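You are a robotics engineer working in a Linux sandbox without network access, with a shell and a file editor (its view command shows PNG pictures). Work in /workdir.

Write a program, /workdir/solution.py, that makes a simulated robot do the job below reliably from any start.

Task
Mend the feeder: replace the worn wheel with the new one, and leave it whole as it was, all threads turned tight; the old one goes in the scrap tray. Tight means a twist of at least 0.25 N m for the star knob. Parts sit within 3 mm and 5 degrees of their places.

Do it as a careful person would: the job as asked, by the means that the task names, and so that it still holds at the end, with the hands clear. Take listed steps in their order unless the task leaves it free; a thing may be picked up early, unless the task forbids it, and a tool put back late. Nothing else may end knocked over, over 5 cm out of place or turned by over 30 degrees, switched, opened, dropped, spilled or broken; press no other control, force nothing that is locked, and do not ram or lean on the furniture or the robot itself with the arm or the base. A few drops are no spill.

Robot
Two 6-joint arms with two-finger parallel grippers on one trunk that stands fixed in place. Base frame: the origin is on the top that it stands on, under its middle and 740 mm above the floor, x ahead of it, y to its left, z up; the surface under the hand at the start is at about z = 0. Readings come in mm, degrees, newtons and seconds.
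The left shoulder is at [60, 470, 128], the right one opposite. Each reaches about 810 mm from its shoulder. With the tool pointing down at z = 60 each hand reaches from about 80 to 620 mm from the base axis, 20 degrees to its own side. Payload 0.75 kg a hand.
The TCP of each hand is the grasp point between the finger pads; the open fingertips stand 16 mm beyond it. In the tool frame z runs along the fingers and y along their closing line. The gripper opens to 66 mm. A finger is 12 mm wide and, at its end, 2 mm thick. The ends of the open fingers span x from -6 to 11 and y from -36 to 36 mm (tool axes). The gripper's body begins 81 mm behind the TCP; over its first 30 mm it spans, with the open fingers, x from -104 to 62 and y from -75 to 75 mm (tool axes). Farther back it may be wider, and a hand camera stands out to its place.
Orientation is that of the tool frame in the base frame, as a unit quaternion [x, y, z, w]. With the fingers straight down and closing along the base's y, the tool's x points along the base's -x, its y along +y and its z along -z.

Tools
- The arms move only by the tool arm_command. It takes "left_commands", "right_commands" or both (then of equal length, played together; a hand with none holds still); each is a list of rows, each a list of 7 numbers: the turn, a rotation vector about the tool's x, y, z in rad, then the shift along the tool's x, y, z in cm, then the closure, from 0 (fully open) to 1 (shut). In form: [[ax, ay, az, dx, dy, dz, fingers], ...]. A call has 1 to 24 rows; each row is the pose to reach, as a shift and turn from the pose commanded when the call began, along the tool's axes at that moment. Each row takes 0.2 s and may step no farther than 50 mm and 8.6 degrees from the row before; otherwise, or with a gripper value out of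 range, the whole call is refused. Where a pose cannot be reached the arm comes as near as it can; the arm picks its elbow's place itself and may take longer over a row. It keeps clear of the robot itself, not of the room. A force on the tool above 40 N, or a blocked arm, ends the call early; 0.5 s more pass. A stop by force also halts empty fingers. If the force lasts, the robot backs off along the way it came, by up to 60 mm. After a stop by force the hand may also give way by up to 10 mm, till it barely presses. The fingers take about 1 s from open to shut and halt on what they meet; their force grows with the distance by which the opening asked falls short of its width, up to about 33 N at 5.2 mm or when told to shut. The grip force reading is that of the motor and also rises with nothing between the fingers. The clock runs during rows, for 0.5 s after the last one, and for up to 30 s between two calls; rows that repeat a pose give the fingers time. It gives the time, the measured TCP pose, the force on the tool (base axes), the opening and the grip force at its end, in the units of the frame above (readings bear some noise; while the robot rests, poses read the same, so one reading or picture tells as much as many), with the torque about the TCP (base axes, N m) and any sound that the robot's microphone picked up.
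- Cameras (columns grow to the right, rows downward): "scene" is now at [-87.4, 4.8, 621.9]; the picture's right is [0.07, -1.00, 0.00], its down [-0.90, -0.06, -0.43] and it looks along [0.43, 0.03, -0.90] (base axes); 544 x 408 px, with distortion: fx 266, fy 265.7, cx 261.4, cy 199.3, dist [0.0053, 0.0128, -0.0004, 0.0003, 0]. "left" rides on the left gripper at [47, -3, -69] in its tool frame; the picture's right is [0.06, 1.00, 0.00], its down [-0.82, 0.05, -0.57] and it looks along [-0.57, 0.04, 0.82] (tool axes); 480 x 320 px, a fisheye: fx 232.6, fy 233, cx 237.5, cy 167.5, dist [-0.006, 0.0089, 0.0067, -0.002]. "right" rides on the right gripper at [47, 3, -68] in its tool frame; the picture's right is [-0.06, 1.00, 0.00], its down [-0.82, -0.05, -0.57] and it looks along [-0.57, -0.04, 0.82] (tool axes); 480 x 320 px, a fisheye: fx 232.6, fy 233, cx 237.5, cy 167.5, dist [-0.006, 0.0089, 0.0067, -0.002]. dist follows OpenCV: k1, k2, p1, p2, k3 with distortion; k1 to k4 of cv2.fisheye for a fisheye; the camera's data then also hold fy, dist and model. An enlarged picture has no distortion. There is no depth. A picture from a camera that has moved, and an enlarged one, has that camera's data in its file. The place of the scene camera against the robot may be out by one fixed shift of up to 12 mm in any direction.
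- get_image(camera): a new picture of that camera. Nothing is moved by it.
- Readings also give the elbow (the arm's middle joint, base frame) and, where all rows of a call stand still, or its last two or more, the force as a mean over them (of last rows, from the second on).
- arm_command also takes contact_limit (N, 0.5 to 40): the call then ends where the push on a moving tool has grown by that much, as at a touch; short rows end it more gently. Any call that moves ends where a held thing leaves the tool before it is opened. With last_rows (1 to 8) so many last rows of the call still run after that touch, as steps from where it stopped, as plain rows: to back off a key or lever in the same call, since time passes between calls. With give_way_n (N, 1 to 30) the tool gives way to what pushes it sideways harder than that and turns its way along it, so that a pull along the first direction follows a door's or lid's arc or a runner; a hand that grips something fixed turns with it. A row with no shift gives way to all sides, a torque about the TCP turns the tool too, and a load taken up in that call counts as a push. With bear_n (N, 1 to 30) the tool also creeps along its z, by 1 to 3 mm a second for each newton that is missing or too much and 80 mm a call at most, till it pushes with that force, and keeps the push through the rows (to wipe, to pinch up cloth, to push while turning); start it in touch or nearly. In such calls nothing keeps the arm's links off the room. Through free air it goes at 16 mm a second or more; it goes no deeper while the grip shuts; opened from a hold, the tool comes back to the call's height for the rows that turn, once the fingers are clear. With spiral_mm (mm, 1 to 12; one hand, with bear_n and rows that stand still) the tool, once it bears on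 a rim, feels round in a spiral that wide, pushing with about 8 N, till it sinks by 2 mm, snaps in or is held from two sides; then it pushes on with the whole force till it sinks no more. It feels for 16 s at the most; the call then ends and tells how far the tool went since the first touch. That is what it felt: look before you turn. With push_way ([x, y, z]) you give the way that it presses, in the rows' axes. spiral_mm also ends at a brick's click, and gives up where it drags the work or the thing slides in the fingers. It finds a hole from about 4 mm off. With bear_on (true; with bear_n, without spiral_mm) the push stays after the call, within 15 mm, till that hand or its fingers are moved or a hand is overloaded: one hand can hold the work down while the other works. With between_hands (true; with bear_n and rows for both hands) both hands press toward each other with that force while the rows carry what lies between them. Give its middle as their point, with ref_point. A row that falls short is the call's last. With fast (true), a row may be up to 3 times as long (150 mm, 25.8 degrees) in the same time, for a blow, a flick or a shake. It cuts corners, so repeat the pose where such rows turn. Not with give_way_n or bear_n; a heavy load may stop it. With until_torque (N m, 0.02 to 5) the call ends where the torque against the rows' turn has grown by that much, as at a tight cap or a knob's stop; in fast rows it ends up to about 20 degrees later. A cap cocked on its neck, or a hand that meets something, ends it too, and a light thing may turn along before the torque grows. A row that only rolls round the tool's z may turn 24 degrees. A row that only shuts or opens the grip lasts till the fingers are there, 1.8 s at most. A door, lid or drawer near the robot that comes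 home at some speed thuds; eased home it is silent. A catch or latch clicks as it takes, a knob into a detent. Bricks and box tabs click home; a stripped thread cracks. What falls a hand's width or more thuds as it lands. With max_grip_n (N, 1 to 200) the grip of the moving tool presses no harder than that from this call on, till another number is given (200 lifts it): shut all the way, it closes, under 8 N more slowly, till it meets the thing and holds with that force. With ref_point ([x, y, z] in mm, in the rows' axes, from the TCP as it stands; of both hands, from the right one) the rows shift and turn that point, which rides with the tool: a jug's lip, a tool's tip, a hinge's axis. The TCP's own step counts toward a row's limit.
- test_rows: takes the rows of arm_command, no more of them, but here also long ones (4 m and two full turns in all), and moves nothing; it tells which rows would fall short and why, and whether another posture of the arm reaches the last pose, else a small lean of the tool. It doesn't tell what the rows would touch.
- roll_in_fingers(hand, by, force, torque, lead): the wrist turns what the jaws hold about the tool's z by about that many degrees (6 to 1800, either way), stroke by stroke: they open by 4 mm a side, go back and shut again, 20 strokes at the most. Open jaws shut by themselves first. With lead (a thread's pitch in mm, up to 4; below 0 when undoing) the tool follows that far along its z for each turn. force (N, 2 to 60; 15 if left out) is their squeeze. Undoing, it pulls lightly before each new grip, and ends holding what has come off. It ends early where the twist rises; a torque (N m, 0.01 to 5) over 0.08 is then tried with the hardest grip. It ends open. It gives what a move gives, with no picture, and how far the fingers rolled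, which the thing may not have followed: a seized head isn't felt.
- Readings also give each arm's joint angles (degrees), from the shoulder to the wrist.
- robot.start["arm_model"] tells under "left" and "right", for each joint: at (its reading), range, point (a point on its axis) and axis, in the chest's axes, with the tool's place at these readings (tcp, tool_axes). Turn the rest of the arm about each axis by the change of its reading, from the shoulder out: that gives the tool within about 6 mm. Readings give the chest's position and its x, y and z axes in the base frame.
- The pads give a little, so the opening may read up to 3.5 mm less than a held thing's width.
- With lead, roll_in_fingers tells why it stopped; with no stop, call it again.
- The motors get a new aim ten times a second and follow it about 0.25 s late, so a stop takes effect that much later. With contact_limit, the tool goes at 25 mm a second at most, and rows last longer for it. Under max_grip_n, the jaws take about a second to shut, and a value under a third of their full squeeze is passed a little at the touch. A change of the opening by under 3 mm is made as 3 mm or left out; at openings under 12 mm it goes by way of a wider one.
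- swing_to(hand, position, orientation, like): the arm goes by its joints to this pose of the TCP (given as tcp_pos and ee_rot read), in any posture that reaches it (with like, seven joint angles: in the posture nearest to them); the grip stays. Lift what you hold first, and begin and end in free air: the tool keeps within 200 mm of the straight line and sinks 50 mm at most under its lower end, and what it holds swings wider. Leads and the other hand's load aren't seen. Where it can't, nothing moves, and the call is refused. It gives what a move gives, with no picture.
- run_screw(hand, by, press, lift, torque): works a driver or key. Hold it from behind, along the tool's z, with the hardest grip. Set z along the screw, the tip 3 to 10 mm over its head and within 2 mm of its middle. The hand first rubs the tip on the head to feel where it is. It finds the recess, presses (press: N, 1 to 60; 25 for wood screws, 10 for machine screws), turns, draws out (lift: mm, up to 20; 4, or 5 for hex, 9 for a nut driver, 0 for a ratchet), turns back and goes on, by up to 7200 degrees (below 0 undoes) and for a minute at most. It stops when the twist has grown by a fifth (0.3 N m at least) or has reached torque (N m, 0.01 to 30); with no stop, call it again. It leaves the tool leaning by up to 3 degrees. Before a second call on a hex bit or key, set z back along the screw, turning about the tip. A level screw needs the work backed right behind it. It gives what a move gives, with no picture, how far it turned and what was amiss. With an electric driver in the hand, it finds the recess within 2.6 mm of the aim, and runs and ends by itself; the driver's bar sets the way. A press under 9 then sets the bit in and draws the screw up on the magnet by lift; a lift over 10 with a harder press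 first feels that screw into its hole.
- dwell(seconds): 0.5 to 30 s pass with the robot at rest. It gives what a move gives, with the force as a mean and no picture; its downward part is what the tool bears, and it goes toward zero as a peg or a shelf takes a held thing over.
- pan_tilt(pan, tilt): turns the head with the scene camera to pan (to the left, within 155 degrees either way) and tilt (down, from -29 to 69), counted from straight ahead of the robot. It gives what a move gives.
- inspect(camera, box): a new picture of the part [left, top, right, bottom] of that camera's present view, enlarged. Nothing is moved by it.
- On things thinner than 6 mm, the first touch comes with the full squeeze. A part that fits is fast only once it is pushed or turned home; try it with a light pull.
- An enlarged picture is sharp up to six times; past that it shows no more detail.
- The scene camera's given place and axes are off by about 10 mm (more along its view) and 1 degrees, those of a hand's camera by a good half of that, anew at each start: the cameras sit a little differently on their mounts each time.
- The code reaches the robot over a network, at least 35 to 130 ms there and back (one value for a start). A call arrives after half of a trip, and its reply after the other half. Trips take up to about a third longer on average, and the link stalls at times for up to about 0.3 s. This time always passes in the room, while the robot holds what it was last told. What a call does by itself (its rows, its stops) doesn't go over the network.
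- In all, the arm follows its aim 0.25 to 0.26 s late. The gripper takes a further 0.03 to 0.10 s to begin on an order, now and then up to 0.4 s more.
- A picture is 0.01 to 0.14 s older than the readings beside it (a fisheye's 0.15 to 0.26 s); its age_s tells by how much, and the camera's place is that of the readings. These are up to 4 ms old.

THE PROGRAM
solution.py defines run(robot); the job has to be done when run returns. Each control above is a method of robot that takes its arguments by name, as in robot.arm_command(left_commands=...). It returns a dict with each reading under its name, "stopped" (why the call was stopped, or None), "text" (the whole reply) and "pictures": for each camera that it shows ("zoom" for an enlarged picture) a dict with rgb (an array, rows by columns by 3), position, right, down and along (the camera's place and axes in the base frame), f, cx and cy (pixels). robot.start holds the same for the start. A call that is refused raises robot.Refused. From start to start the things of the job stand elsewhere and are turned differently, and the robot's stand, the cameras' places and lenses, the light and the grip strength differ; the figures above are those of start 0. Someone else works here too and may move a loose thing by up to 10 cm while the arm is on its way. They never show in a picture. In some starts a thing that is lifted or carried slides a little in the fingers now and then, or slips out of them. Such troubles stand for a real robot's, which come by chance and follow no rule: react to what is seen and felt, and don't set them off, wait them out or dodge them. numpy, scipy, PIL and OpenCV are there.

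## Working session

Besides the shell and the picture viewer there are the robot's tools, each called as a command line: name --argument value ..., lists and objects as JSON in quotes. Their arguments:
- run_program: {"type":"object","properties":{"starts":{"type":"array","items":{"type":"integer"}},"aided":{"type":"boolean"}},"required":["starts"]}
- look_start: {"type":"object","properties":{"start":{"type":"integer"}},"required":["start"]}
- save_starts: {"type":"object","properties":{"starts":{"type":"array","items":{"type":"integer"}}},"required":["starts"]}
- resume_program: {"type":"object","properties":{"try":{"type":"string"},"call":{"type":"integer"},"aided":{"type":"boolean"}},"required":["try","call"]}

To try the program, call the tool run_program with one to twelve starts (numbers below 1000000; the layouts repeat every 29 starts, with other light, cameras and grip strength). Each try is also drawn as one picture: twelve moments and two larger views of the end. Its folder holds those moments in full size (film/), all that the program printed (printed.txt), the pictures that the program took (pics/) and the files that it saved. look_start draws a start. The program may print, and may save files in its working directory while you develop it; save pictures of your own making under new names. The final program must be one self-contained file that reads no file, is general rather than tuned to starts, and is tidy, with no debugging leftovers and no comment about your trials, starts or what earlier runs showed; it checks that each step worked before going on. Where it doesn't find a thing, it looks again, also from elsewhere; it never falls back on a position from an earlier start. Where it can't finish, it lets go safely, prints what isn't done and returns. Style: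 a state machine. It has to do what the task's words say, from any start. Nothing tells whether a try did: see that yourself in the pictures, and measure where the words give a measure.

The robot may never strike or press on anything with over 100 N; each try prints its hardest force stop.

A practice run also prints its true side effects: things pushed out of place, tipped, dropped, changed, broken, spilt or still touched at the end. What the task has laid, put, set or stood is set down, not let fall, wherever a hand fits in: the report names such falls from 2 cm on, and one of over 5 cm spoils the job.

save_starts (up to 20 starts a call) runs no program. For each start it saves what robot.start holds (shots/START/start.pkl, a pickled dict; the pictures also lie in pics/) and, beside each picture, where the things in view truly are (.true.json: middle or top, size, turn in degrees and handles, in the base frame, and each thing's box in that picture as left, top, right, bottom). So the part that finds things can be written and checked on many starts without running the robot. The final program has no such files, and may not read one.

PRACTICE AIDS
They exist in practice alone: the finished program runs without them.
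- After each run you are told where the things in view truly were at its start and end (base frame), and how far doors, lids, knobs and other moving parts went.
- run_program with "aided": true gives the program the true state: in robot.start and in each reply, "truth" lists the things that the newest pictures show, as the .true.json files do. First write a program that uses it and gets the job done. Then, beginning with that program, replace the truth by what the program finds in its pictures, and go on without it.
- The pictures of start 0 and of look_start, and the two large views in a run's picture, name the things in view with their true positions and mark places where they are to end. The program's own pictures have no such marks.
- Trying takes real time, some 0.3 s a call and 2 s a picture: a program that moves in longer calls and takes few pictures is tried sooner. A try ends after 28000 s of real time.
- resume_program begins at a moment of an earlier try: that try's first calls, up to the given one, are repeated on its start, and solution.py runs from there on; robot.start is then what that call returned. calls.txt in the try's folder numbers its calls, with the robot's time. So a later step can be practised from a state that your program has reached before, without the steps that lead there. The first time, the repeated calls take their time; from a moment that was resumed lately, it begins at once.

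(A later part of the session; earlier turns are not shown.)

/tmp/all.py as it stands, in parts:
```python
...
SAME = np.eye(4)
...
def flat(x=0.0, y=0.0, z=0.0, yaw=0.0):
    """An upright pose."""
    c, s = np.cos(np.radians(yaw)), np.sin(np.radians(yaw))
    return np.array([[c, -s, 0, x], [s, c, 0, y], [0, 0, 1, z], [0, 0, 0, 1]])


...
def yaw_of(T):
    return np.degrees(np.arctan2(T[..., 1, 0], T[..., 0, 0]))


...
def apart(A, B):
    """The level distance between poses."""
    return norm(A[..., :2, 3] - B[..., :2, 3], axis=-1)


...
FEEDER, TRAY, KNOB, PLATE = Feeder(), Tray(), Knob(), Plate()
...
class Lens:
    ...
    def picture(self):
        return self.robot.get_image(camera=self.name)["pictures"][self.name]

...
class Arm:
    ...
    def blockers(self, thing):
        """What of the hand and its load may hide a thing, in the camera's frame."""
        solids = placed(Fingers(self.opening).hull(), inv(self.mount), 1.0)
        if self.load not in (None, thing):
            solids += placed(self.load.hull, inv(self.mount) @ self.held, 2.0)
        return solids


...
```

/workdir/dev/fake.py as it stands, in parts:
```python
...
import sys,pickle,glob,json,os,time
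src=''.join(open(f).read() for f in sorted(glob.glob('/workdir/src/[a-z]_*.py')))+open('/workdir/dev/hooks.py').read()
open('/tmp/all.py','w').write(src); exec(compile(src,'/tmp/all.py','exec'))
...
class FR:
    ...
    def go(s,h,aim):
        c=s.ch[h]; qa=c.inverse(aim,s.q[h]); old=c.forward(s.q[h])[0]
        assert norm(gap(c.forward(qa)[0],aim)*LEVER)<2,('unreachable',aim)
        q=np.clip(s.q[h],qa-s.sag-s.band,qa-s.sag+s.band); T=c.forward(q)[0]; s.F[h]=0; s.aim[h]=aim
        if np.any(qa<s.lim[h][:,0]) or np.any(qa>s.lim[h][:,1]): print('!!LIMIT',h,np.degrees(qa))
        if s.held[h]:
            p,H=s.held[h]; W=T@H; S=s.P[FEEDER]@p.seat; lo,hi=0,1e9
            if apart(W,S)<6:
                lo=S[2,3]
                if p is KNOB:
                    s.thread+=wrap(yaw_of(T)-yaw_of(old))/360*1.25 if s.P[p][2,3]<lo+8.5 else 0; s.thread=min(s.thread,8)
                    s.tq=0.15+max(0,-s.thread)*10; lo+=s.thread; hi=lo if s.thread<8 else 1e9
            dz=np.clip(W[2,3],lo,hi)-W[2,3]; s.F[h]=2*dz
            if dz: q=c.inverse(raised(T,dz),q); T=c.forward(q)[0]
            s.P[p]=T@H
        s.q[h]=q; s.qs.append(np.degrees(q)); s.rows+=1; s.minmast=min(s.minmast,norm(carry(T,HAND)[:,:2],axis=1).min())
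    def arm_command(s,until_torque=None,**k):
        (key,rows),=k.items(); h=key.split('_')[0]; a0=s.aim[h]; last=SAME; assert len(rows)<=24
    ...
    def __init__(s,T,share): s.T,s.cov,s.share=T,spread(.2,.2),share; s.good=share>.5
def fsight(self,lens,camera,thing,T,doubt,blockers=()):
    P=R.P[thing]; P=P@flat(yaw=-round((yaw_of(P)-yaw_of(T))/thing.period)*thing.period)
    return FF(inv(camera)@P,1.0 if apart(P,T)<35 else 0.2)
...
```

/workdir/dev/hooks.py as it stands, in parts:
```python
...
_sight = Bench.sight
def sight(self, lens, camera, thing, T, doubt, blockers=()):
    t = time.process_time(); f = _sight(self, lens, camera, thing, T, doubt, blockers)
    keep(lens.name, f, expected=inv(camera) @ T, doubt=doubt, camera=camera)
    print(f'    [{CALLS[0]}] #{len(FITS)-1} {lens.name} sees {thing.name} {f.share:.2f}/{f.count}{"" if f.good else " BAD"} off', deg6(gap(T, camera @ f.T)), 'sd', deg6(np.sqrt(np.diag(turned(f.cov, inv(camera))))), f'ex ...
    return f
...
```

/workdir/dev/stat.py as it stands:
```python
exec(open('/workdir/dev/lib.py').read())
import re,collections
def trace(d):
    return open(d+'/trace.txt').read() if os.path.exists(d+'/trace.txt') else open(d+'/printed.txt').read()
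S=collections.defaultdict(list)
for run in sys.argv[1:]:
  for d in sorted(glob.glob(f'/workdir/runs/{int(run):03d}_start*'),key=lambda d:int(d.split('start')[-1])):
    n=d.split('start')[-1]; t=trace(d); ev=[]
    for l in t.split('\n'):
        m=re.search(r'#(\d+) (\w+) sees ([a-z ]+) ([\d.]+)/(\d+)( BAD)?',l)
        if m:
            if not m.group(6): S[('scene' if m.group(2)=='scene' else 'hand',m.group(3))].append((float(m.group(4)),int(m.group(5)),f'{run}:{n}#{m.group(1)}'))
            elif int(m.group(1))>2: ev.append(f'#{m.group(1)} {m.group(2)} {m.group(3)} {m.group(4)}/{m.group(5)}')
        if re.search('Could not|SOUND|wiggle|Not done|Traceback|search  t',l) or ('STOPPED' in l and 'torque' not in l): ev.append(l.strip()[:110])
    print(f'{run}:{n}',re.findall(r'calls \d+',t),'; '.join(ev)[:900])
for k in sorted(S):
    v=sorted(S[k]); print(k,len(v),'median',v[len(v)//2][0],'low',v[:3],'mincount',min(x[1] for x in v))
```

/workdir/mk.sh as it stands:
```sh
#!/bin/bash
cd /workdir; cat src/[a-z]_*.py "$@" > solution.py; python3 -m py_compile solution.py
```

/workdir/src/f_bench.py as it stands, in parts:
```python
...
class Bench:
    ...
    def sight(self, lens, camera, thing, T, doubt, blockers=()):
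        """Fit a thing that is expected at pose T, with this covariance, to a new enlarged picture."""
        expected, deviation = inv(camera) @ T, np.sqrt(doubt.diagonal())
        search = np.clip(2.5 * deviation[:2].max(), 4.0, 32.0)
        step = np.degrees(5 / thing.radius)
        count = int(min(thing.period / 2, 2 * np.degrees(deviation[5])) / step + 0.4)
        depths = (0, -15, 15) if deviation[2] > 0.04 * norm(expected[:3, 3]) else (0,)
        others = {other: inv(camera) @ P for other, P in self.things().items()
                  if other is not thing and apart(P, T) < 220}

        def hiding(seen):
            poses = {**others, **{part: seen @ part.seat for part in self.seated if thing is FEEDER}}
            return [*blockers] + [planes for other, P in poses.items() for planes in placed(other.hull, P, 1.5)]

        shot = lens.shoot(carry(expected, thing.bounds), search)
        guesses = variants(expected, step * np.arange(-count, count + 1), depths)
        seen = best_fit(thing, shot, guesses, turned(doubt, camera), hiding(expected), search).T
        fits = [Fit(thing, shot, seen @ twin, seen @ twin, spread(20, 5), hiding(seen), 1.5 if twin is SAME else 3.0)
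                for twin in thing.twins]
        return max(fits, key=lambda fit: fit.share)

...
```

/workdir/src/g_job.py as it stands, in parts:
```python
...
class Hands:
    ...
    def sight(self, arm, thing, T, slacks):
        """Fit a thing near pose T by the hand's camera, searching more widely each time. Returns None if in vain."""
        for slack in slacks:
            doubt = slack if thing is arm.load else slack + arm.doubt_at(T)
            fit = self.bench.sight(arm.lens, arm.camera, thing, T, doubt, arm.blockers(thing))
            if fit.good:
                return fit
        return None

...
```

```bash
cd /workdir && cat dev/lib.py dev/show.py; grep -n "bridge plate" runs/018_start12/printed.txt | cut -c1-200
```

```text
import glob,pickle,json,os,sys,time
_src=''.join(open(f).read() for f in sorted(glob.glob('/workdir/src/[a-z]_*.py')))
open('/tmp/all.py','w').write(_src); exec(compile(_src,'/tmp/all.py','exec'))
np.set_printoptions(precision=2, suppress=True, linewidth=220)
THINGS = {t.name: t for t in (FEEDER, TRAY, KNOB, PLATE, NEW_WHEEL, WORN_WHEEL)}
def deg6(v): return np.r_[v[:3],np.degrees(v[3:])]
def loadpic(path):
    p=json.load(open(path[:-4]+'.json')); p['rgb']=cv2.imread(path)[...,::-1].copy(); return p
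def rundir(r): return r if os.path.isdir(r) else glob.glob(f'/workdir/runs/{int(r.split(":")[0]):03d}_start{r.split(":")[1]}')[0]
def fits_of(r): return pickle.load(open(rundir(r)+'/fits.pkl','rb'))
def model_of(d): return THINGS.get(d['model']) or Fingers(d['half']*2)
def shot_of(d):
    raw=cv2.imdecode(d['jpg'],1); s=Shot(dict(rgb=raw,f=d['f'],cx=d['centre'][0],cy=d['centre'][1])); s.raw=raw; return s
def draw(model,shot,T,blockers,scale=1.0,text='',gain=1.0):
    im=cv2.resize((shot.raw[...,::-1]*gain).clip(0,255).astype(np.uint8),None,fx=scale,fy=scale,interpolation=cv2.INTER_CUBIC)
    P,px,n,kinds,w=visible_outline(model,T,shot,blockers)
    if len(P):
        off,cl=seek_edges(shot,px,n,kinds,max(2.0,0.5*shot.f/np.median(P[:,2])))
        for p,o,c in zip(px,off,cl):
            cv2.circle(im,tuple(np.round(((p+0.5)*scale-0.5)*16).astype(int)),18,(0,255,0) if abs(o)<1.4 and c>0.25 else (255,0,255) if c>0.25 else (255,255,0),-1,cv2.LINE_AA,4)
    cv2.putText(im,text,(4,16),0,0.5,(0,0,0),3); cv2.putText(im,text,(4,16),0,0.5,(0,255,255),1)
    return im
def sheet(ims,cols,out='/tmp/a.png'):
    h=max(i.shape[0] for i in ims); w=max(i.shape[1] for i in ims); P=[]
    for i in ims:
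        c=np.zeros((h,w,3),np.uint8); c[:i.shape[0],:i.shape[1]]=i; P.append(c)
    while len(P)%cols: P.append(np.zeros((h,w,3),np.uint8))
    cv2.imwrite(out,np.vstack([np.hstack(P[j:j+cols]) for j in range(0,len(P),cols)]))
def truth_of(n):
    T={}
    for f in glob.glob(f'/workdir/shots/{n}/pics/*.true.json'):
        d=json.load(open(f)); d=d if isinstance(d,list) else d.get('things',d)
        T.update({t['name']:t for t in d if 'centre' in t})
    return T
exec(open('/workdir/dev/lib.py').read())
# usage: show.py cols scale run:start idx idx ... run:start idx ...
cols,scale=int(sys.argv[1]),float(sys.argv[2]); ims=[]
for a in sys.argv[3:]:
    if ':' in a: F=fits_of(a); r=a; continue
    d=F[int(a)]; ims.append(draw(model_of(d),shot_of(d),d['T'],d['blockers'],scale,f"{r} #{a} {d['model']} {d['share']:.2f}/{d['count']}"))
sheet(ims,cols)
194:    [276] #50 right sees bridge plate 0.87/97 off [ 0.23 -0.17  1.03  0.13  0.39  0.12] sd [0.2  0.43 0.2  0.4  1.08 0.14] exp 2.0 0.2s
196:   [276] spot_for bridge plate [ 232. -296.    0. -100.] None
198:    [278] #51 right sees bridge plate 0.78/87 off [-0.01  0.12 -0.   -0.09  0.1  -0.04] sd [0.22 0.51 0.2  0.5  1.1  0.17] exp 2.0 0.2s
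201:    [289] #52 right sees bridge plate 0.97/207 off [-0.51  0.7   2.95  0.26 -0.07  0.12] sd [0.11 0.09 0.2  0.19 0.57 0.07] exp 7.4 0.1s
210:    [295] #56 scene sees bridge plate 0.96/216 off [-4.28  1.62 10.57  0.84  1.45  0.27] sd [0.87 0.84 1.66 0.43 0.45 0.24] exp 10.0 0.2s
211:   [295] find bridge plate True [ 231.23 -299.11    0.    -99.93]
244:    [352] #69 scene sees bridge plate 0.96/216 off [-5.18  4.94 10.23  0.77  1.39 -0.03] sd [0.86 0.83 1.64 0.42 0.45 0.24] exp 10.0 0.1s
245:   [352] find bridge plate True [ 231.19 -299.06    0.    -99.97]
278:    [418] #83 scene sees bridge plate 0.97/218 off [-5.15  4.9  10.26  0.78  1.4   0.01] sd [0.86 0.83 1.64 0.42 0.45 0.24] exp 10.0 0.1s
279:   [418] find bridge plate True [ 231.2  -299.06    0.    -99.97]
284:    [422] #85 right sees bridge plate 1.00/238 off [-2.46  2.52  1.51 -0.15 -0.2  -0.35] sd [0.1  0.09 0.21 0.19 0.54 0.07] exp 9.7 0.2s
286:    [424] #86 right sees bridge plate 0.87/181 off [ 0.43  0.22 -0.07  0.07  0.26  0.1 ] sd [0.12 0.09 0.21 0.2  0.62 0.08] exp 5.4 0.2s
291:    [439] #87 right sees bridge plate 0.62/68 BAD off [  1.61   6.9    0.95   2.69   2.74 178.44] sd [0.43 0.8  0.28 1.03 1.48 0.26] exp 2.0 0.2s
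292:    [440] #88 right sees bridge plate 0.78/83 off [ 1.34 -0.12 -0.15  0.06  0.96 -0.28] sd [0.25 0.71 0.21 0.65 1.17 0.23] exp 6.0 1.0s
296:    [443] #90 right sees bridge plate 0.79/84 off [ 0.08  0.02  0.03 -0.03 -0.36  0.03] sd [0.23 0.65 0.21 0.59 1.17 0.19] exp 2.0 0.2s
299:    [446] #92 right sees bridge plate 0.89/94 off [-0.03 -0.1   0.    0.06  0.07  0.  ] sd [0.21 0.64 0.2  0.57 1.12 0.19] exp 2.0 0.2s
304:    [464] #94 right sees bridge plate 0.99/147 off [-0.29  0.65  0.3   0.04 -0.08  0.23] sd [0.11 0.09 0.2  0.15 0.51 0.07] exp 1.0 0.1s
```

```bash
cd /workdir && python3 - <<'E'
import re
p='src/f_bench.py'; s=open(p).read()
s=s.replace('''    def sight(self, lens, camera, thing, T, doubt, blockers=()):
        """Fit a thing that is expected at pose T, with this covariance, to a new enlarged picture."""''','''    def sight(self, lens, camera, thing, T, doubt, blockers=(), loose=True):
        """Fit a thing that is expected at pose T, with this covariance, to a new enlarged picture.

        A loose thing may have been turned end for end, so its twin poses are tried too.
        """''')
s=s.replace('''                for twin in thing.twins]''','''                for twin in (thing.twins if loose else [SAME])]''')
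open(p,'w').write(s)
p='src/g_job.py'; s=open(p).read()
s=s.replace('''            fit = self.bench.sight(arm.lens, arm.camera, thing, T, doubt, arm.blockers(thing))
''','''            fit = self.bench.sight(arm.lens, arm.camera, thing, T, doubt, arm.blockers(thing), thing in self.bench.poses)
''')
open(p,'w').write(s)
p='dev/hooks.py'; s=open(p).read()
s=s.replace("def sight(self, lens, camera, thing, T, doubt, blockers=()):","def sight(self, lens, camera, thing, T, doubt, blockers=(), loose=True):").replace("_sight(self, lens, camera, thing, T, doubt, blockers)","_sight(self, lens, camera, thing, T, doubt, blockers, loose)")
open(p,'w').write(s)
p='dev/fake.py'; s=open(p).read()
s=s.replace("def fsight(self,lens,camera,thing,T,doubt,blockers=()):","def fsight(self,lens,camera,thing,T,doubt,blockers=(),loose=True):")
s=s.replace("            s.P[p]=T@H\n","            s.P[p]=T@H\n            if p is KNOB and apart(W,S)<6 and s.thread<8 and W[2,3]<S[2,3]+9: s.P[p]=flat(*S[:2,3],s.P[p][2,3],yaw_of(s.P[p]))\n")
open(p,'w').write(s)
E
timeout 500 python3 dev/fake.py 20 0 2>&1 | tail -15; ./mk.sh dev/hooks.py
```

```text
######### 20
The star knob is tight, with 0.55 N m.
The feeder is mended.
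calls 535 real 8s cpu 8s
RESULT 20 rows 1759 mast 72 qmin [ -3. -34.  74.  -1.  45. -24.] qmax [ 84.  34. 148.   1. 102.  96.]
######### 0
Could not take the star knob off: it does not come off its thread.
The star knob is tight, with 0.50 N m.
The feeder is mended.
calls 1396 real 10s cpu 18s
RESULT 0 rows 2529 mast 45 qmin [ -3. -34.  50.  -1.  46. -97.] qmax [ 79.  41. 141.   1. 110.  57.]
```

run_program --starts '[7,16,17,18,19,20,21,22,23,24,26,28]'

```text
start 7: the program ran to its end; ended at 803 s after 698 calls; force stops 0; side effects: none; picture: runs/019_start7/film.png
truly, at the start (base frame, mm): strap feeder middle [263.0, -103.0, 42.0], turned -107.0 degrees; new wheel middle [123.0, -124.0, 12.0], turned 118.0 degrees; bridge plate middle [264.0, -101.0, 73.0], turned -107.0 degrees; star knob middle [244.0, -168.0, 77.0], turned -107.0 degrees; worn wheel middle [271.0, -76.0, 46.0], turned -107.0 degrees; scrap tray top [136.0, 130.0, 4.0], turned -92.0 degrees; leaflet middle [478.0, -50.0, 133.0], turned -94.0 degrees; scrap tray middle [136.0, 130.0, 20.0], turned -92.0 degrees; supplies carton middle [540.0, -575.0, 65.0], turned -86.0 degrees
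truly, at the end (base frame, mm): strap feeder middle [263.0, -103.0, 42.0], turned -107.0 degrees; new wheel middle [272.0, -77.0, 46.0], turned 73.0 degrees; bridge plate middle [264.0, -101.0, 73.0], turned -107.0 degrees; star knob middle [244.0, -168.0, 77.0], turned -9.0 degrees; worn wheel middle [136.0, 112.0, 16.0], turned -92.0 degrees; scrap tray top [137.0, 131.0, 4.0], turned -92.0 degrees; supplies carton middle [540.0, -575.0, 65.0], turned -86.0 degrees; tape roll middle [550.0, 455.0, 24.0], turned 0.0 degrees; scrap tray middle [137.0, 131.0, 20.0], turned -92.0 degrees
The star knob is tight, with 0.60 N m.
The feeder is mended.
calls 698 real 1003s cpu 66s

start 16: the program ran to its end; ended at 927 s after 792 calls; force stops 0; side effects: none; picture: runs/019_start16/film.png
truly, at the start (base frame, mm): strap feeder middle [309.0, -83.0, 42.0], turned -82.0 degrees; new wheel middle [171.0, -200.0, 12.0], turned -146.0 degrees; bridge plate middle [309.0, -81.0, 73.0], turned -82.0 degrees; star knob middle [319.0, -150.0, 77.0], turned -82.0 degrees; worn wheel middle [305.0, -55.0, 46.0], turned -82.0 degrees; scrap tray top [220.0, 197.0, 4.0], turned -71.0 degrees; leaflet middle [545.0, -111.0, 133.0], turned -94.0 degrees; scrap tray middle [220.0, 197.0, 20.0], turned -71.0 degrees; supplies carton middle [590.0, -575.0, 65.0], turned -86.0 degrees
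truly, at the end (base frame, mm): strap feeder middle [309.0, -83.0, 42.0], turned -82.0 degrees; new wheel middle [306.0, -54.0, 46.0], turned 98.0 degrees; bridge plate middle [310.0, -80.0, 73.0], turned -82.0 degrees; star knob middle [319.0, -150.0, 77.0], turned 92.0 degrees; worn wheel middle [220.0, 197.0, 16.0], turned -41.0 degrees; scrap tray top [220.0, 197.0, 4.0], turned -71.0 degrees; scrap tray middle [220.0, 197.0, 20.0], turned -71.0 degrees; supplies carton middle [590.0, -575.0, 65.0], turned -86.0 degrees; tape roll middle [600.0, 455.0, 24.0], turned 0.0 degrees
Could not put the worn wheel in the scrap tray: stopped in row 1 (left hand): the held thing left the tool; the commanded pose is now the measured one.
The star knob is tight, with 0.53 N m.
The feeder is mended.
calls 792 real 1115s cpu 68s

start 17: the program ran to its end; ended at 857 s after 723 calls; force stops 0; side effects: none; picture: runs/019_start17/film.png
truly, at the start (base frame, mm): strap feeder middle [199.0, -47.0, 42.0], turned -53.0 degrees; new wheel middle [206.0, -353.0, 12.0], turned -17.0 degrees; bridge plate middle [198.0, -45.0, 73.0], turned -53.0 degrees; star knob middle [240.0, -101.0, 77.0], turned -53.0 degrees; worn wheel middle [182.0, -24.0, 46.0], turned -53.0 degrees; scrap tray top [151.0, 204.0, 4.0], turned -123.0 degrees; leaflet middle [476.0, -105.0, 133.0], turned -87.0 degrees; scrap tray middle [151.0, 204.0, 20.0], turned -123.0 degrees; supplies carton middle [490.0, -575.0, 65.0], turned -86.0 degrees
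truly, at the end (base frame, mm): strap feeder middle [199.0, -47.0, 42.0], turned -53.0 degrees; new wheel middle [183.0, -24.0, 46.0], turned 37.0 degrees; bridge plate middle [198.0, -45.0, 73.0], turned -53.0 degrees; star knob middle [239.0, -101.0, 77.0], turned -161.0 degrees; worn wheel middle [152.0, 203.0, 16.0], turned -33.0 degrees; scrap tray top [152.0, 203.0, 4.0], turned -123.0 degrees; supplies carton middle [490.0, -575.0, 65.0], turned -86.0 degrees; tape roll middle [500.0, 455.0, 24.0], turned 0.0 degrees; scrap tray middle [152.0, 203.0, 20.0], turned -123.0 degrees
The star knob is tight, with 0.50 N m.
The feeder is mended.
calls 723 real 1060s cpu 63s

start 18: the program ran to its end; ended at 434 s after 366 calls; force stops 0; side effects: none; picture: runs/019_start18/film.png
truly, at the start (base frame, mm): strap feeder middle [225.0, -100.0, 42.0], turned -81.0 degrees; new wheel middle [198.0, -342.0, 12.0], turned 13.0 degrees; bridge plate middle [224.0, -98.0, 73.0], turned -81.0 degrees; star knob middle [236.0, -167.0, 77.0], turned -81.0 degrees; worn wheel middle [220.0, -73.0, 46.0], turned -81.0 degrees; scrap tray top [219.0, 155.0, 4.0], turned -113.0 degrees; scrap tray middle [219.0, 155.0, 20.0], turned -113.0 degrees; leaflet middle [516.0, -74.0, 133.0], turned -94.0 degrees; supplies carton middle [590.0, -575.0, 65.0], turned -86.0 degrees
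truly, at the end (base frame, mm): strap feeder middle [225.0, -100.0, 42.0], turned -81.0 degrees; new wheel middle [198.0, -342.0, 12.0], turned 13.0 degrees; bridge plate middle [79.0, -187.0, 13.0], turned -79.0 degrees; star knob middle [307.0, -303.0, 10.0], turned 5.0 degrees; worn wheel middle [220.0, -73.0, 46.0], turned -81.0 degrees; scrap tray top [219.0, 155.0, 4.0], turned -113.0 degrees; scrap tray middle [219.0, 155.0, 20.0], turned -113.0 degrees; supplies carton middle [590.0, -575.0, 65.0], turned -86.0 degrees; tape roll middle [600.0, 455.0, 24.0], turned 0.0 degrees
Could not put the worn wheel in the scrap tray: the feeder is not where it was.
Could not put the worn wheel in the scrap tray: the feeder is not where it was.
Could not put the worn wheel in the scrap tray: the feeder is not where it was.
Could not put the worn wheel in the scrap tray: the feeder is not where it was.
Could not put the worn wheel in the scrap tray: the feeder is not where it was.
Not done: put the worn wheel in the scrap tray; fit the new wheel; put the bridge plate back; put the star knob back; tighten the star knob.
calls 366 real 522s cpu 51s

start 19: the program ran to its end; ended at 810 s after 725 calls; force stops 0; side effects: none; picture: runs/019_start19/film.png
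truly, at the start (base frame, mm): strap feeder middle [344.0, -48.0, 42.0], turned -98.0 degrees; new wheel middle [117.0, -198.0, 12.0], turned 3.0 degrees; bridge plate middle [344.0, -46.0, 73.0], turned -98.0 degrees; star knob middle [334.0, -115.0, 77.0], turned -98.0 degrees; worn wheel middle [348.0, -20.0, 46.0], turned -98.0 degrees; scrap tray top [243.0, 232.0, 4.0], turned -111.0 degrees; leaflet middle [552.0, -9.0, 133.0], turned -86.0 degrees; scrap tray middle [243.0, 232.0, 20.0], turned -111.0 degrees; supplies carton middle [590.0, -425.0, 65.0], turned -86.0 degrees
truly, at the end (base frame, mm): strap feeder middle [344.0, -48.0, 42.0], turned -98.0 degrees; new wheel middle [349.0, -20.0, 46.0], turned -8.0 degrees; bridge plate middle [345.0, -46.0, 73.0], turned -98.0 degrees; star knob middle [334.0, -115.0, 77.0], turned 8.0 degrees; worn wheel middle [243.0, 231.0, 16.0], turned 144.0 degrees; scrap tray top [243.0, 232.0, 4.0], turned -111.0 degrees; scrap tray middle [243.0, 232.0, 20.0], turned -111.0 degrees; supplies carton middle [590.0, -425.0, 65.0], turned -86.0 degrees; tape roll middle [600.0, 605.0, 24.0], turned 0.0 degrees
The star knob is tight, with 0.49 N m.
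The feeder is mended.
calls 725 real 1016s cpu 64s

start 20: the program ran to its end; ended at 1336 s after 962 calls; force stops 0; side effects: none; picture: runs/019_start20/film.png
truly, at the start (base frame, mm): strap feeder middle [158.0, -161.0, 42.0], turned -176.0 degrees; new wheel middle [276.0, -356.0, 12.0], turned -38.0 degrees; bridge plate middle [160.0, -161.0, 73.0], turned -176.0 degrees; star knob middle [90.0, -166.0, 77.0], turned -176.0 degrees; worn wheel middle [186.0, -159.0, 46.0], turned -176.0 degrees; scrap tray top [264.0, 155.0, 4.0], turned -71.0 degrees; supplies carton middle [590.0, -575.0, 65.0], turned -86.0 degrees; tape roll middle [600.0, 455.0, 24.0], turned 0.0 degrees; leaflet middle [515.0, -132.0, 133.0], turned -84.0 degrees; scrap tray middle [264.0, 155.0, 20.0], turned -71.0 degrees
truly, at the end (base frame, mm): strap feeder middle [158.0, -161.0, 42.0], turned -176.0 degrees; new wheel middle [186.0, -159.0, 46.0], turned -86.0 degrees; bridge plate middle [160.0, -161.0, 73.0], turned -176.0 degrees; star knob middle [90.0, -167.0, 77.0], turned -78.0 degrees; worn wheel middle [263.0, 153.0, 16.0], turned -56.0 degrees; scrap tray top [264.0, 155.0, 4.0], turned -71.0 degrees; scrap tray middle [264.0, 155.0, 20.0], turned -71.0 degrees; supplies carton middle [590.0, -575.0, 65.0], turned -86.0 degrees; tape roll middle [600.0, 455.0, 24.0], turned 0.0 degrees
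Could not put the bridge plate back: stopped in row 11 (right hand): the held thing left the tool; the commanded pose is now the measured one.
Could not put the bridge plate back: stopped in row 1 (right hand): the held thing left the tool; the commanded pose is now the measured one.
The star knob is tight, with 0.49 N m.
The feeder is mended.
calls 962 real 1694s cpu 354s

start 21: the program ran to its end; ended at 820 s after 696 calls; force stops 0; side effects: none; picture: runs/019_start21/film.png
truly, at the start (base frame, mm): strap feeder middle [261.0, -45.0, 42.0], turned -103.0 degrees; new wheel middle [108.0, -159.0, 12.0], turned 144.0 degrees; bridge plate middle [261.0, -43.0, 73.0], turned -103.0 degrees; star knob middle [246.0, -111.0, 77.0], turned -103.0 degrees; worn wheel middle [267.0, -18.0, 46.0], turned -103.0 degrees; scrap tray top [232.0, 188.0, 4.0], turned -115.0 degrees; leaflet middle [486.0, -52.0, 133.0], turned -82.0 degrees; scrap tray middle [232.0, 188.0, 20.0], turned -115.0 degrees
truly, at the end (base frame, mm): strap feeder middle [261.0, -45.0, 42.0], turned -103.0 degrees; new wheel middle [267.0, -18.0, 46.0], turned 167.0 degrees; bridge plate middle [262.0, -43.0, 73.0], turned -103.0 degrees; star knob middle [246.0, -111.0, 77.0], turned -79.0 degrees; worn wheel middle [234.0, 189.0, 16.0], turned -85.0 degrees; scrap tray top [232.0, 188.0, 4.0], turned -115.0 degrees; scrap tray middle [232.0, 188.0, 20.0], turned -115.0 degrees; supplies carton middle [540.0, -575.0, 65.0], turned -86.0 degrees; tape roll middle [550.0, 455.0, 24.0], turned 0.0 degrees
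The star knob is tight, with 0.47 N m.
The feeder is mended.
calls 696 real 1026s cpu 62s

start 22: the program ran to its end; ended at 805 s after 715 calls; force stops 0; side effects: none; picture: runs/019_start22/film.png
truly, at the start (base frame, mm): strap feeder middle [213.0, -57.0, 42.0], turned -102.0 degrees; new wheel middle [199.0, -257.0, 12.0], turned 134.0 degrees; bridge plate middle [214.0, -55.0, 73.0], turned -102.0 degrees; star knob middle [200.0, -123.0, 77.0], turned -102.0 degrees; worn wheel middle [219.0, -29.0, 46.0], turned -102.0 degrees; scrap tray top [142.0, 187.0, 4.0], turned -76.0 degrees; leaflet middle [461.0, -189.0, 133.0], turned -82.0 degrees; scrap tray middle [142.0, 187.0, 20.0], turned -76.0 degrees
truly, at the end (base frame, mm): strap feeder middle [213.0, -57.0, 42.0], turned -102.0 degrees; new wheel middle [219.0, -29.0, 46.0], turned 168.0 degrees; bridge plate middle [214.0, -54.0, 73.0], turned -102.0 degrees; star knob middle [200.0, -123.0, 77.0], turned 9.0 degrees; worn wheel middle [141.0, 187.0, 16.0], turned -61.0 degrees; scrap tray top [142.0, 187.0, 4.0], turned -76.0 degrees; supplies carton middle [540.0, -575.0, 65.0], turned -86.0 degrees; scrap tray middle [142.0, 187.0, 20.0], turned -76.0 degrees; tape roll middle [550.0, 455.0, 24.0], turned 0.0 degrees; leaflet middle [461.0, -189.0, 133.0], turned -82.0 degrees
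The star knob is tight, with 0.49 N m.
The feeder is mended.
calls 715 real 1017s cpu 62s

start 23: the program ran to its end; ended at 816 s after 727 calls; force stops 0; side effects: none; picture: runs/019_start23/film.png
truly, at the start (base frame, mm): strap feeder middle [285.0, 10.0, 42.0], turned -50.0 degrees; new wheel middle [126.0, -103.0, 12.0], turned -2.0 degrees; bridge plate middle [284.0, 11.0, 73.0], turned -50.0 degrees; star knob middle [328.0, -42.0, 77.0], turned -50.0 degrees; worn wheel middle [267.0, 31.0, 46.0], turned -50.0 degrees; scrap tray top [231.0, 269.0, 4.0], turned -88.0 degrees; scrap tray middle [231.0, 269.0, 20.0], turned -88.0 degrees; leaflet middle [534.0, 13.0, 133.0], turned -84.0 degrees
truly, at the end (base frame, mm): strap feeder middle [285.0, 9.0, 42.0], turned -50.0 degrees; new wheel middle [267.0, 31.0, 46.0], turned 39.0 degrees; bridge plate middle [283.0, 11.0, 73.0], turned -51.0 degrees; star knob middle [328.0, -43.0, 77.0], turned 54.0 degrees; worn wheel middle [232.0, 270.0, 16.0], turned 2.0 degrees; scrap tray top [231.0, 269.0, 4.0], turned -88.0 degrees; scrap tray middle [231.0, 269.0, 20.0], turned -88.0 degrees; supplies carton middle [590.0, -525.0, 65.0], turned -86.0 degrees; tape roll middle [600.0, 505.0, 24.0], turned 0.0 degrees
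The star knob is tight, with 0.49 N m.
The feeder is mended.
calls 727 real 1021s cpu 65s

start 24: the program ran to its end; ended at 835 s after 702 calls; force stops 0; side effects: none; picture: runs/019_start24/film.png
truly, at the start (base frame, mm): strap feeder middle [193.0, -33.0, 42.0], turned -100.0 degrees; new wheel middle [259.0, -213.0, 12.0], turned -26.0 degrees; bridge plate middle [193.0, -31.0, 73.0], turned -100.0 degrees; star knob middle [181.0, -100.0, 77.0], turned -100.0 degrees; worn wheel middle [198.0, -5.0, 46.0], turned -100.0 degrees; scrap tray top [204.0, 267.0, 4.0], turned -86.0 degrees; leaflet middle [465.0, -118.0, 133.0], turned -76.0 degrees; scrap tray middle [204.0, 267.0, 20.0], turned -86.0 degrees
truly, at the end (base frame, mm): strap feeder middle [193.0, -33.0, 42.0], turned -100.0 degrees; new wheel middle [197.0, -6.0, 46.0], turned -10.0 degrees; bridge plate middle [194.0, -31.0, 73.0], turned -100.0 degrees; star knob middle [181.0, -100.0, 77.0], turned 9.0 degrees; worn wheel middle [204.0, 266.0, 16.0], turned -88.0 degrees; scrap tray top [204.0, 268.0, 4.0], turned -86.0 degrees; scrap tray middle [204.0, 268.0, 20.0], turned -86.0 degrees; supplies carton middle [590.0, -525.0, 65.0], turned -86.0 degrees; tape roll middle [600.0, 505.0, 24.0], turned 0.0 degrees; leaflet middle [465.0, -118.0, 133.0], turned -76.0 degrees
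The star knob is tight, with 0.46 N m.
The feeder is mended.
calls 702 real 1046s cpu 64s

start 26: the program ran to its end; ended at 844 s after 713 calls; force stops 0; side effects: none; picture: runs/019_start26/film.png
truly, at the start (base frame, mm): strap feeder middle [149.0, -79.0, 42.0], turned -108.0 degrees; new wheel middle [348.0, 38.0, 12.0], turned -100.0 degrees; bridge plate middle [150.0, -77.0, 73.0], turned -108.0 degrees; star knob middle [128.0, -144.0, 77.0], turned -108.0 degrees; worn wheel middle [158.0, -52.0, 46.0], turned -108.0 degrees; scrap tray top [220.0, 257.0, 4.0], turned -80.0 degrees; leaflet middle [516.0, 71.0, 133.0], turned -95.0 degrees; scrap tray middle [220.0, 257.0, 20.0], turned -80.0 degrees
truly, at the end (base frame, mm): strap feeder middle [149.0, -79.0, 42.0], turned -108.0 degrees; new wheel middle [158.0, -52.0, 46.0], turned -108.0 degrees; bridge plate middle [150.0, -76.0, 73.0], turned -108.0 degrees; star knob middle [128.0, -144.0, 77.0], turned 134.0 degrees; worn wheel middle [219.0, 257.0, 16.0], turned -80.0 degrees; scrap tray top [220.0, 257.0, 4.0], turned -80.0 degrees; scrap tray middle [220.0, 257.0, 20.0], turned -80.0 degrees; supplies carton middle [590.0, -525.0, 65.0], turned -86.0 degrees; tape roll middle [600.0, 505.0, 24.0], turned 0.0 degrees
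The star knob is tight, with 0.50 N m.
The feeder is mended.
calls 713 real 1062s cpu 63s

start 28: the program ran to its end; ended at 1124 s after 828 calls; force stops 0; side effects: none; picture: runs/019_start28/film.png
truly, at the start (base frame, mm): strap feeder middle [303.0, -67.0, 42.0], turned -76.0 degrees; new wheel middle [86.0, 50.0, 12.0], turned -101.0 degrees; bridge plate middle [302.0, -65.0, 73.0], turned -76.0 degrees; star knob middle [319.0, -133.0, 77.0], turned -76.0 degrees; worn wheel middle [296.0, -39.0, 46.0], turned -76.0 degrees; scrap tray top [237.0, 302.0, 4.0], turned -83.0 degrees; leaflet middle [514.0, 38.0, 133.0], turned -91.0 degrees; scrap tray middle [237.0, 302.0, 20.0], turned -83.0 degrees
truly, at the end (base frame, mm): strap feeder middle [303.0, -66.0, 42.0], turned -76.0 degrees; new wheel middle [296.0, -40.0, 46.0], turned 14.0 degrees; bridge plate middle [303.0, -64.0, 73.0], turned -76.0 degrees; star knob middle [319.0, -132.0, 77.0], turned 96.0 degrees; worn wheel middle [238.0, 301.0, 16.0], turned -23.0 degrees; scrap tray top [237.0, 301.0, 4.0], turned -83.0 degrees; scrap tray middle [237.0, 301.0, 20.0], turned -83.0 degrees; supplies carton middle [540.0, -475.0, 65.0], turned -86.0 degrees; tape roll middle [550.0, 555.0, 24.0], turned 0.0 degrees
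Could not put the bridge plate back: the bridge plate is not where it was.
Could not put the bridge plate back: stopped in row 5 (right hand): the held thing left the tool; the commanded pose is now the measured one.
The star knob is tight, with 0.52 N m.
The feeder is mended.
calls 828 real 1430s cpu 183s
```

```bash
cd /workdir; python3 dev/stat.py 19; grep -n "scrap_wheel" -A40 runs/019_start18/trace.txt | cut -c1-210 | head -70
```

```text
19:7 ['calls 698'] #3 scene star knob 0.09/15; #46 scene feeder 0.41/95; #65 right worn wheel 0.66/90; #66 right worn wheel 0.64/88; #97 scene feeder 0.64/220
19:16 ['calls 792'] [334] STOPPED stopped in row 1 (left hand): the held thing left the tool; the commanded pose is now the measur; Could not put the worn wheel in the scrap tray: stopped in row 1 (left hand): the held thing left the tool; th; [447] wiggle 0.6 [307.64 -52.99  76.83  95.45] F [-1.8 -0.9 -0.1]; [573] wiggle 0.6 [ 321.24 -146.07   94.38  -34.95] F [7.1 6.5 9.2]
19:17 ['calls 723'] [508] wiggle 0.6 [ 250.01 -118.87   94.43    0.26] F [-0.6  1.2 -0.4]
19:18 ['calls 366'] #3 scene star knob 0.08/14; #5 scene new wheel 0.17/31; #63 left feeder 0.42/106; #64 left feeder 0.41/104; Could not put the worn wheel in the scrap tray: the feeder is not where it was.; #70 left feeder 0.42/106; #71 left feeder 0.43/107; Could not put the worn wheel in the scrap tray: the feeder is not where it was.; #77 left feeder 0.40/101; #78 left feeder 0.40/99; Could not put the worn wheel in the scrap tray: the feeder is not where it was.; #84 left feeder 0.43/109; #85 left feeder 0.43/110; Could not put the worn wheel in the scrap tray: the feeder is not where it was.; #91 left feeder 0.43/110; #92 left feeder 0.42/115; Could not put the worn wheel in the scrap tray: the feeder is not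 where it was.; Not done: put the worn wheel in the scrap tray; fit the new wheel; put the bridge plate back; put the star kno
19:19 ['calls 725'] 
19:20 ['calls 962'] [454] STOPPED stopped in row 11 (right hand): the held thing left the tool; the commanded pose is now the meas; Could not put the bridge plate back: stopped in row 11 (right hand): the held thing left the tool; the command; #97 scene bridge plate 0.23/50; #98 scene bridge plate 0.18/39; #99 scene bridge plate 0.12/27; #100 scene bridge plate 0.04/10; == [469] search  t=622s; #102 right bridge plate 0.27/36; #103 right bridge plate 0.20/22; #104 right bridge plate 0.00/0; #105 right bridge plate 0.14/33; #106 right bridge plate 0.24/37; #107 right bridge plate 0.39/64; #108 right bridge plate 0.18/14; #109 right bridge plate 0.00/0; #110 right bridge plate 0.00/0; #111 right bridge plate 0.49/27; #112 right bridge plate 0.18/27; #113 right bridge plate 0.00/0; #114 right bridge plate 0.00/0; #115 right bridge plate 0.22/39; #116 right bridge plate 0.00/0; #117 right bridge plate 0.00/0; #
19:21 ['calls 696'] [491] wiggle 0.6 [ 250.17 -111.9   103.12  -60.11] F [ 0.8 -3.2  9.5]; [495] wiggle 1.0 [ 248.73 -112.25   94.78  -59.69] F [1.7 1.6 3. ]
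19:22 ['calls 715'] #4 scene new wheel 0.16/30; #5 scene new wheel 0.43/63
19:23 ['calls 727'] #4 scene new wheel 0.17/31
19:24 ['calls 702'] 
19:26 ['calls 713'] #6 right feeder 0.49/88
19:28 ['calls 828'] #87 right bridge plate 0.53/115; #88 right bridge plate 0.53/114; Could not put the bridge plate back: the bridge plate is not where it was.; #92 scene bridge plate 0.22/49; #93 scene bridge plate 0.28/63; #94 scene bridge plate 0.24/54; #95 scene bridge plate 0.17/36; == [439] search  t=635s; #97 right bridge plate 0.00/0; #98 right bridge plate 0.01/1; #99 right bridge plate 0.29/62; #100 right bridge plate 0.30/64; #101 right bridge plate 0.12/8; #102 right bridge plate 0.25/26; #103 right bridge plate 0.00/0; #104 right bridge plate 0.03/4; [475] STOPPED stopped in row 5 (right hand): the held thing left the tool; the commanded pose is now the measu; Could not put the bridge plate back: stopped in row 5 (right hand): the held thing left the tool; the commande; #112 scene bridge plate 0.22/48; #113 scene bridge plate 0.30/65; #114 scene bridge plate 0.19/40; #115 scene bridge plate 0.
('hand', 'bridge plate') 115 median 0.98 low [(0.82, 79, '19:24#90'), (0.82, 80, '19:16#98'), (0.83, 87, '19:22#92')] mincount 79
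('hand', 'feeder') 216 median 0.94 low [(0.79, 216, '19:16#69'), (0.8, 121, '19:7#10'), (0.8, 218, '19:16#62')] mincount 116
('hand', 'new wheel') 66 median 0.99 low [(0.87, 126, '19:16#84'), (0.91, 133, '19:16#88'), (0.93, 128, '19:19#80')] mincount 126
('hand', 'scrap tray') 11 median 0.99 low [(0.98, 119, '19:7#64'), (0.98, 120, '19:20#68'), (0.98, 121, '19:19#63')] mincount 119
('hand', 'star knob') 845 median 0.86 low [(0.64, 96, '19:7#13'), (0.65, 89, '19:20#12'), (0.65, 93, '19:18#12')] mincount 82
('hand', 'worn wheel') 37 median 0.95 low [(0.73, 98, '19:16#72'), (0.75, 112, '19:7#63'), (0.79, 113, '19:28#65')] mincount 98
('scene', 'bridge plate') 39 median 1.0 low [(0.98, 220, '19:22#86'), (0.99, 220, '19:24#57'), (0.99, 220, '19:24#70')] mincount 220
('scene', 'feeder') 89 median 0.94 low [(0.75, 191, '19:16#0'), (0.76, 170, '19:19#0'), (0.76, 193, '19:28#0')] mincount 170
('scene', 'new wheel') 52 median 1.0 low [(0.98, 155, '19:23#5'), (0.98, 156, '19:19#4'), (0.98, 157, '19:21#4')] mincount 155
('scene', 'scrap tray') 89 median 0.92 low [(0.67, 137, '19:17#3'), (0.79, 161, '19:20#3'), (0.79, 161, '19:20#72')] mincount 137
('scene', 'star knob') 78 median 0.93 low [(0.87, 131, '19:18#51'), (0.87, 131, '19:18#61'), (0.87, 131, '19:18#90')] mincount 124
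('scene', 'worn wheel') 48 median 0.9 low [(0.86, 124, '19:19#69'), (0.86, 124, '19:19#83'), (0.86, 124, '19:28#84')] mincount 124
225:== [301] scrap_wheel  t=406s
226-   [302] travel left [354. 408. 100. 180.] miss [ 1.6   0.1   0.1   0.23 -0.11  0.34] J7 -11 stretch 345 gap 66.1
227-    #62 fingers 1.00/124 [ 44.71  -2.23 -68.07]
228-   [305] travel left [229.14 -83.9  125.32 128.69] miss [ 1.04 -1.   -0.98 -0.09 -0.11  0.07] J7 -23 stretch 573 gap 66.1
229-    [306] #63 left sees feeder 0.42/106 BAD off [-14.    13.67   0.18   1.1    1.11   1.37] sd [0.13 0.44 0.26 0.24 0.33 0.1 ] exp 22.7 1.1s
230-    [307] #64 left sees feeder 0.41/104 BAD off [-13.94  13.25   0.1    1.16   1.31   1.38] sd [0.13 0.29 0.26 0.24 0.34 0.1 ] exp 24.8 1.3s
231-Could not put the worn wheel in the scrap tray: the feeder is not where it was.
232-== [307] recover  t=420s
233-== [309] survey  t=422s
234-   [311] travel left [240.2 479.2 230.  180. ] miss [ 2.1  -0.2   1.2  -0.   -0.23  0.11] J7 3 stretch 350 gap 66.1
235-    [313] #65 scene sees feeder 0.96/312 off [-11.93   4.14  23.67  -0.69   0.79   0.  ] sd [0.32 0.15 0.5  0.11 0.12 0.07] exp 10.0 0.4s
236-   [313] find feeder True [ 231.54 -109.29    0.    -81.31]
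237-    [314] #66 scene sees scrap tray 0.89/181 off [ 4.25  2.16 -8.83  0.56  1.06  0.  ] sd [0.77 0.37 1.18 0.18 0.32 0.11] exp 10.0 0.4s
238-   [314] find scrap tray True [217.64 152.88   0.    66.57]
239-    [315] #67 scene sees new wheel 1.00/161 off [-12.59  15.92  27.5   -0.69   0.88  -0.84] sd [0.85 1.06 1.64 0.54 0.55 1.76] exp 10.0 0.2s
240-   [315] find new wheel True [ 203.04 -362.08    0.     11.72]
241-    [316] #68 scene sees bridge plate 1.00/232 off [-7.33  9.13 27.84 -0.56  0.97  0.03] sd [0.4  0.46 1.37 0.35 0.53 0.09] exp 10.0 0.4s
242-   [316] find bridge plate True [  80.51 -201.6     0.    -79.83]
243-    [317] #69 scene sees star knob 0.88/132 off [-10.36   8.38  16.25   0.26   1.73   0.03] sd [2.33 1.9  3.37 1.5  1.46 1.14] exp 10.0 0.2s
244-   [317] find star knob True [ 315.74 -322.      0.   -139.56]
245:== [317] scrap_wheel  t=432s
246-   [319] travel left [229.14 -83.9  125.32 128.69] miss [ 1.04 -2.5  -0.88 -0.1  -0.36  0.19] J7 -23 stretch 572 gap 66.1
247-    [320] #70 left sees feeder 0.42/106 BAD off [-14.1   13.54   0.41   1.08   1.16   1.34] sd [0.13 0.34 0.27 0.26 0.31 0.1 ] exp 23.1 1.1s
248-    [321] #71 left sees feeder 0.43/107 BAD off [-14.06  13.35   0.28   1.13   1.09   1.33] sd [0.13 0.29 0.26 0.23 0.32 0.09] exp 25.1 1.4s
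249-Could not put the worn wheel in the scrap tray: the feeder is not where it was.
250-== [321] recover  t=441s
251-== [323] survey  t=443s
252-   [325] travel left [240.2 479.2 230.  180. ] miss [ 3.    0.3   0.9   0.11 -0.23 -0.11] J7 3 stretch 350 gap 66.1
253-    [327] #72 scene sees feeder 0.96/312 off [-11.93   4.14  23.67  -0.69   0.79   0.  ] sd [0.32 0.15 0.5  0.11 0.12 0.07] exp 10.0 0.4s
254-   [327] find feeder True [ 231.54 -109.29    0.    -81.31]
255-    [328] #73 scene sees scrap tray 0.89/182 off [ 4.23  2.15 -8.8   0.56  1.07  0.  ] sd [0.77 0.37 1.18 0.18 0.32 0.11] exp 10.0 0.4s
256-   [328] find scrap tray True [217.64 152.87   0.    66.57]
257-    [329] #74 scene sees new wheel 1.00/160 off [-12.57  15.94  27.51  -0.63   0.84   0.85] sd [0.85 1.06 1.64 0.54 0.57 1.75] exp 10.0 0.2s
258-   [329] find new wheel True [ 203.06 -362.07    0.     12.57]
259-    [330] #75 scene sees bridge plate 1.00/232 off [-7.28  8.98 27.84 -0.56  0.97 -0.  ] sd [0.4  0.46 1.37 0.35 0.53 0.09] exp 10.0 0.4s
260-   [330] find bridge plate True [  80.51 -201.6     0.    -79.83]
261-    [331] #76 scene sees star knob 0.88/132 off [-10.26   8.27  16.1    0.16   1.7   -0.07] sd [2.34 1.91 3.39 1.5  1.46 1.14] exp 10.0 0.2s
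262-   [331] find star knob True [ 315.74 -322.02    0.   -139.61]
263:== [331] scrap_wheel  t=456s
264-   [333] travel left [229.14 -83.9  125.32 128.69] miss [ 0.04 -1.7  -1.08 -0.36 -0.37  0.13] J7 -23 stretch 574 gap 66.1
265-    [334] #77 left sees feeder 0.40/101 BAD off [-13.95  13.38   0.42   1.19   1.19   1.38] sd [0.12 0.28 0.25 0.23 0.33 0.09] exp 23.5 1.2s
266-    [335] #78 left sees feeder 0.40/99 BAD off [-13.82  12.51   0.42   1.19   1.64   1.39] sd [0.13 0.29 0.28 0.25 0.4  0.1 ] exp 25.5 1.3s
267-Could not put the worn wheel in the scrap tray: the feeder is not where it was.
268-== [335] recover  t=467s
269-== [337] survey  t=470s
270-   [339] travel left [240.2 479.2 230.  180. ] miss [ 1.8   0.1   0.6  -0.   -0.34  0.34] J7 3 stretch 351 gap 66.1
271-    [341] #79 scene sees feeder 0.96/312 off [-11.93   4.14  23.68  -0.69   0.79   0.  ] sd [0.32 0.15 0.5  0.11 0.12 0.07] exp 10.0 0.4s
272-   [341] find feeder True [ 231.54 -109.29    0.    -81.31]
273-    [342] #80 scene sees scrap tray 0.89/181 off [ 4.24  2.16 -8.81  0.56  1.07  0.  ] sd [0.77 0.37 1.18 0.18 0.32 0.11] exp 10.0 0.4s
274-   [342] find scrap tray True [217.64 152.87   0.    66.57]
275-    [343] #81 scene sees new wheel 1.00/160 off [-12.62  15.96  27.56  -0.65   0.86   0.09] sd [0.85 1.06 1.64 0.55 0.56 1.75] exp 10.0 0.2s
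276-   [343] find new wheel True [ 203.05 -362.07    0.     12.65]
277-    [344] #82 scene sees bridge plate 1.00/232 off [-7.28  8.97 27.84 -0.56  0.97 -0.  ] sd [0.4  0.46 1.37 0.35 0.53 0.09] exp 10.0 0.4s
278-   [344] find bridge plate True [  80.51 -201.6     0.    -79.83]
279-    [345] #83 scene sees star knob 0.88/132 off [-10.44   8.43  16.37   0.08   1.56   0.04] sd [2.35 1.91 3.4  1.44 1.48 1.13] exp 10.0 0.2s
280-   [345] find star knob True [ 315.74 -322.02    0.   -139.56]
281:== [345] scrap_wheel  t=482s
282-   [347] travel left [229.14 -83.9  125.32 128.69] miss [ 0.54 -0.9  -1.38 -0.16  0.07  0.31] J7 -23 stretch 574 gap 66.1
283-    [348] #84 left sees feeder 0.43/109 BAD off [-13.79  13.11   0.63   1.07   1.28   1.4 ] sd [0.13 0.32 0.26 0.24 0.3  0.1 ] exp 23.8 1.2s
284-    [349] #85 left sees feeder 0.43/110 BAD off [-13.93  13.72   0.08   1.13   1.17   1.38] sd [0.13 0.32 0.26 0.24 0.32 0.1 ] exp 25.8 1.5s
285-Could not put the worn wheel in the scrap tray: the feeder is not where it was.
286-== [349] recover  t=492s
287-== [351] survey  t=494s
288-   [353] travel left [240.2 479.2 230.  180. ] miss [ 2.1   0.4   1.    0.11 -0.34  0.34] J7 3 stretch 350 gap 66.1
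289-    [355] #86 scene sees feeder 0.96/312 off [-11.93   4.14  23.68  -0.69   0.79   0.  ] sd [0.32 0.15 0.5  0.11 0.12 0.07] exp 10.0 0.4s
290-   [355] find feeder True [ 231.54 -109.29    0.    -81.31]
291-    [356] #87 scene sees scrap tray 0.89/182 off [ 4.23  2.15 -8.8   0.57  1.07  0.  ] sd [0.76 0.37 1.18 0.18 0.32 0.11] exp 10.0 0.4s
292-   [356] find scrap tray True [217.64 152.87   0.    66.57]
293-    [357] #88 scene sees new wheel 1.00/160 off [-12.56  15.9   27.46  -0.66   0.87  -0.84] sd [0.85 1.06 1.65 0.54 0.56 1.75] exp 10.0 0.2s
294-   [357] find new wheel True [ 203.05 -362.07    0.     11.81]
```

```bash
cd /workdir && python3 dev/show.py 3 1.2 19:18 63 19:26 6 7 19:7 46 97 65
```

```text
(no output)
```

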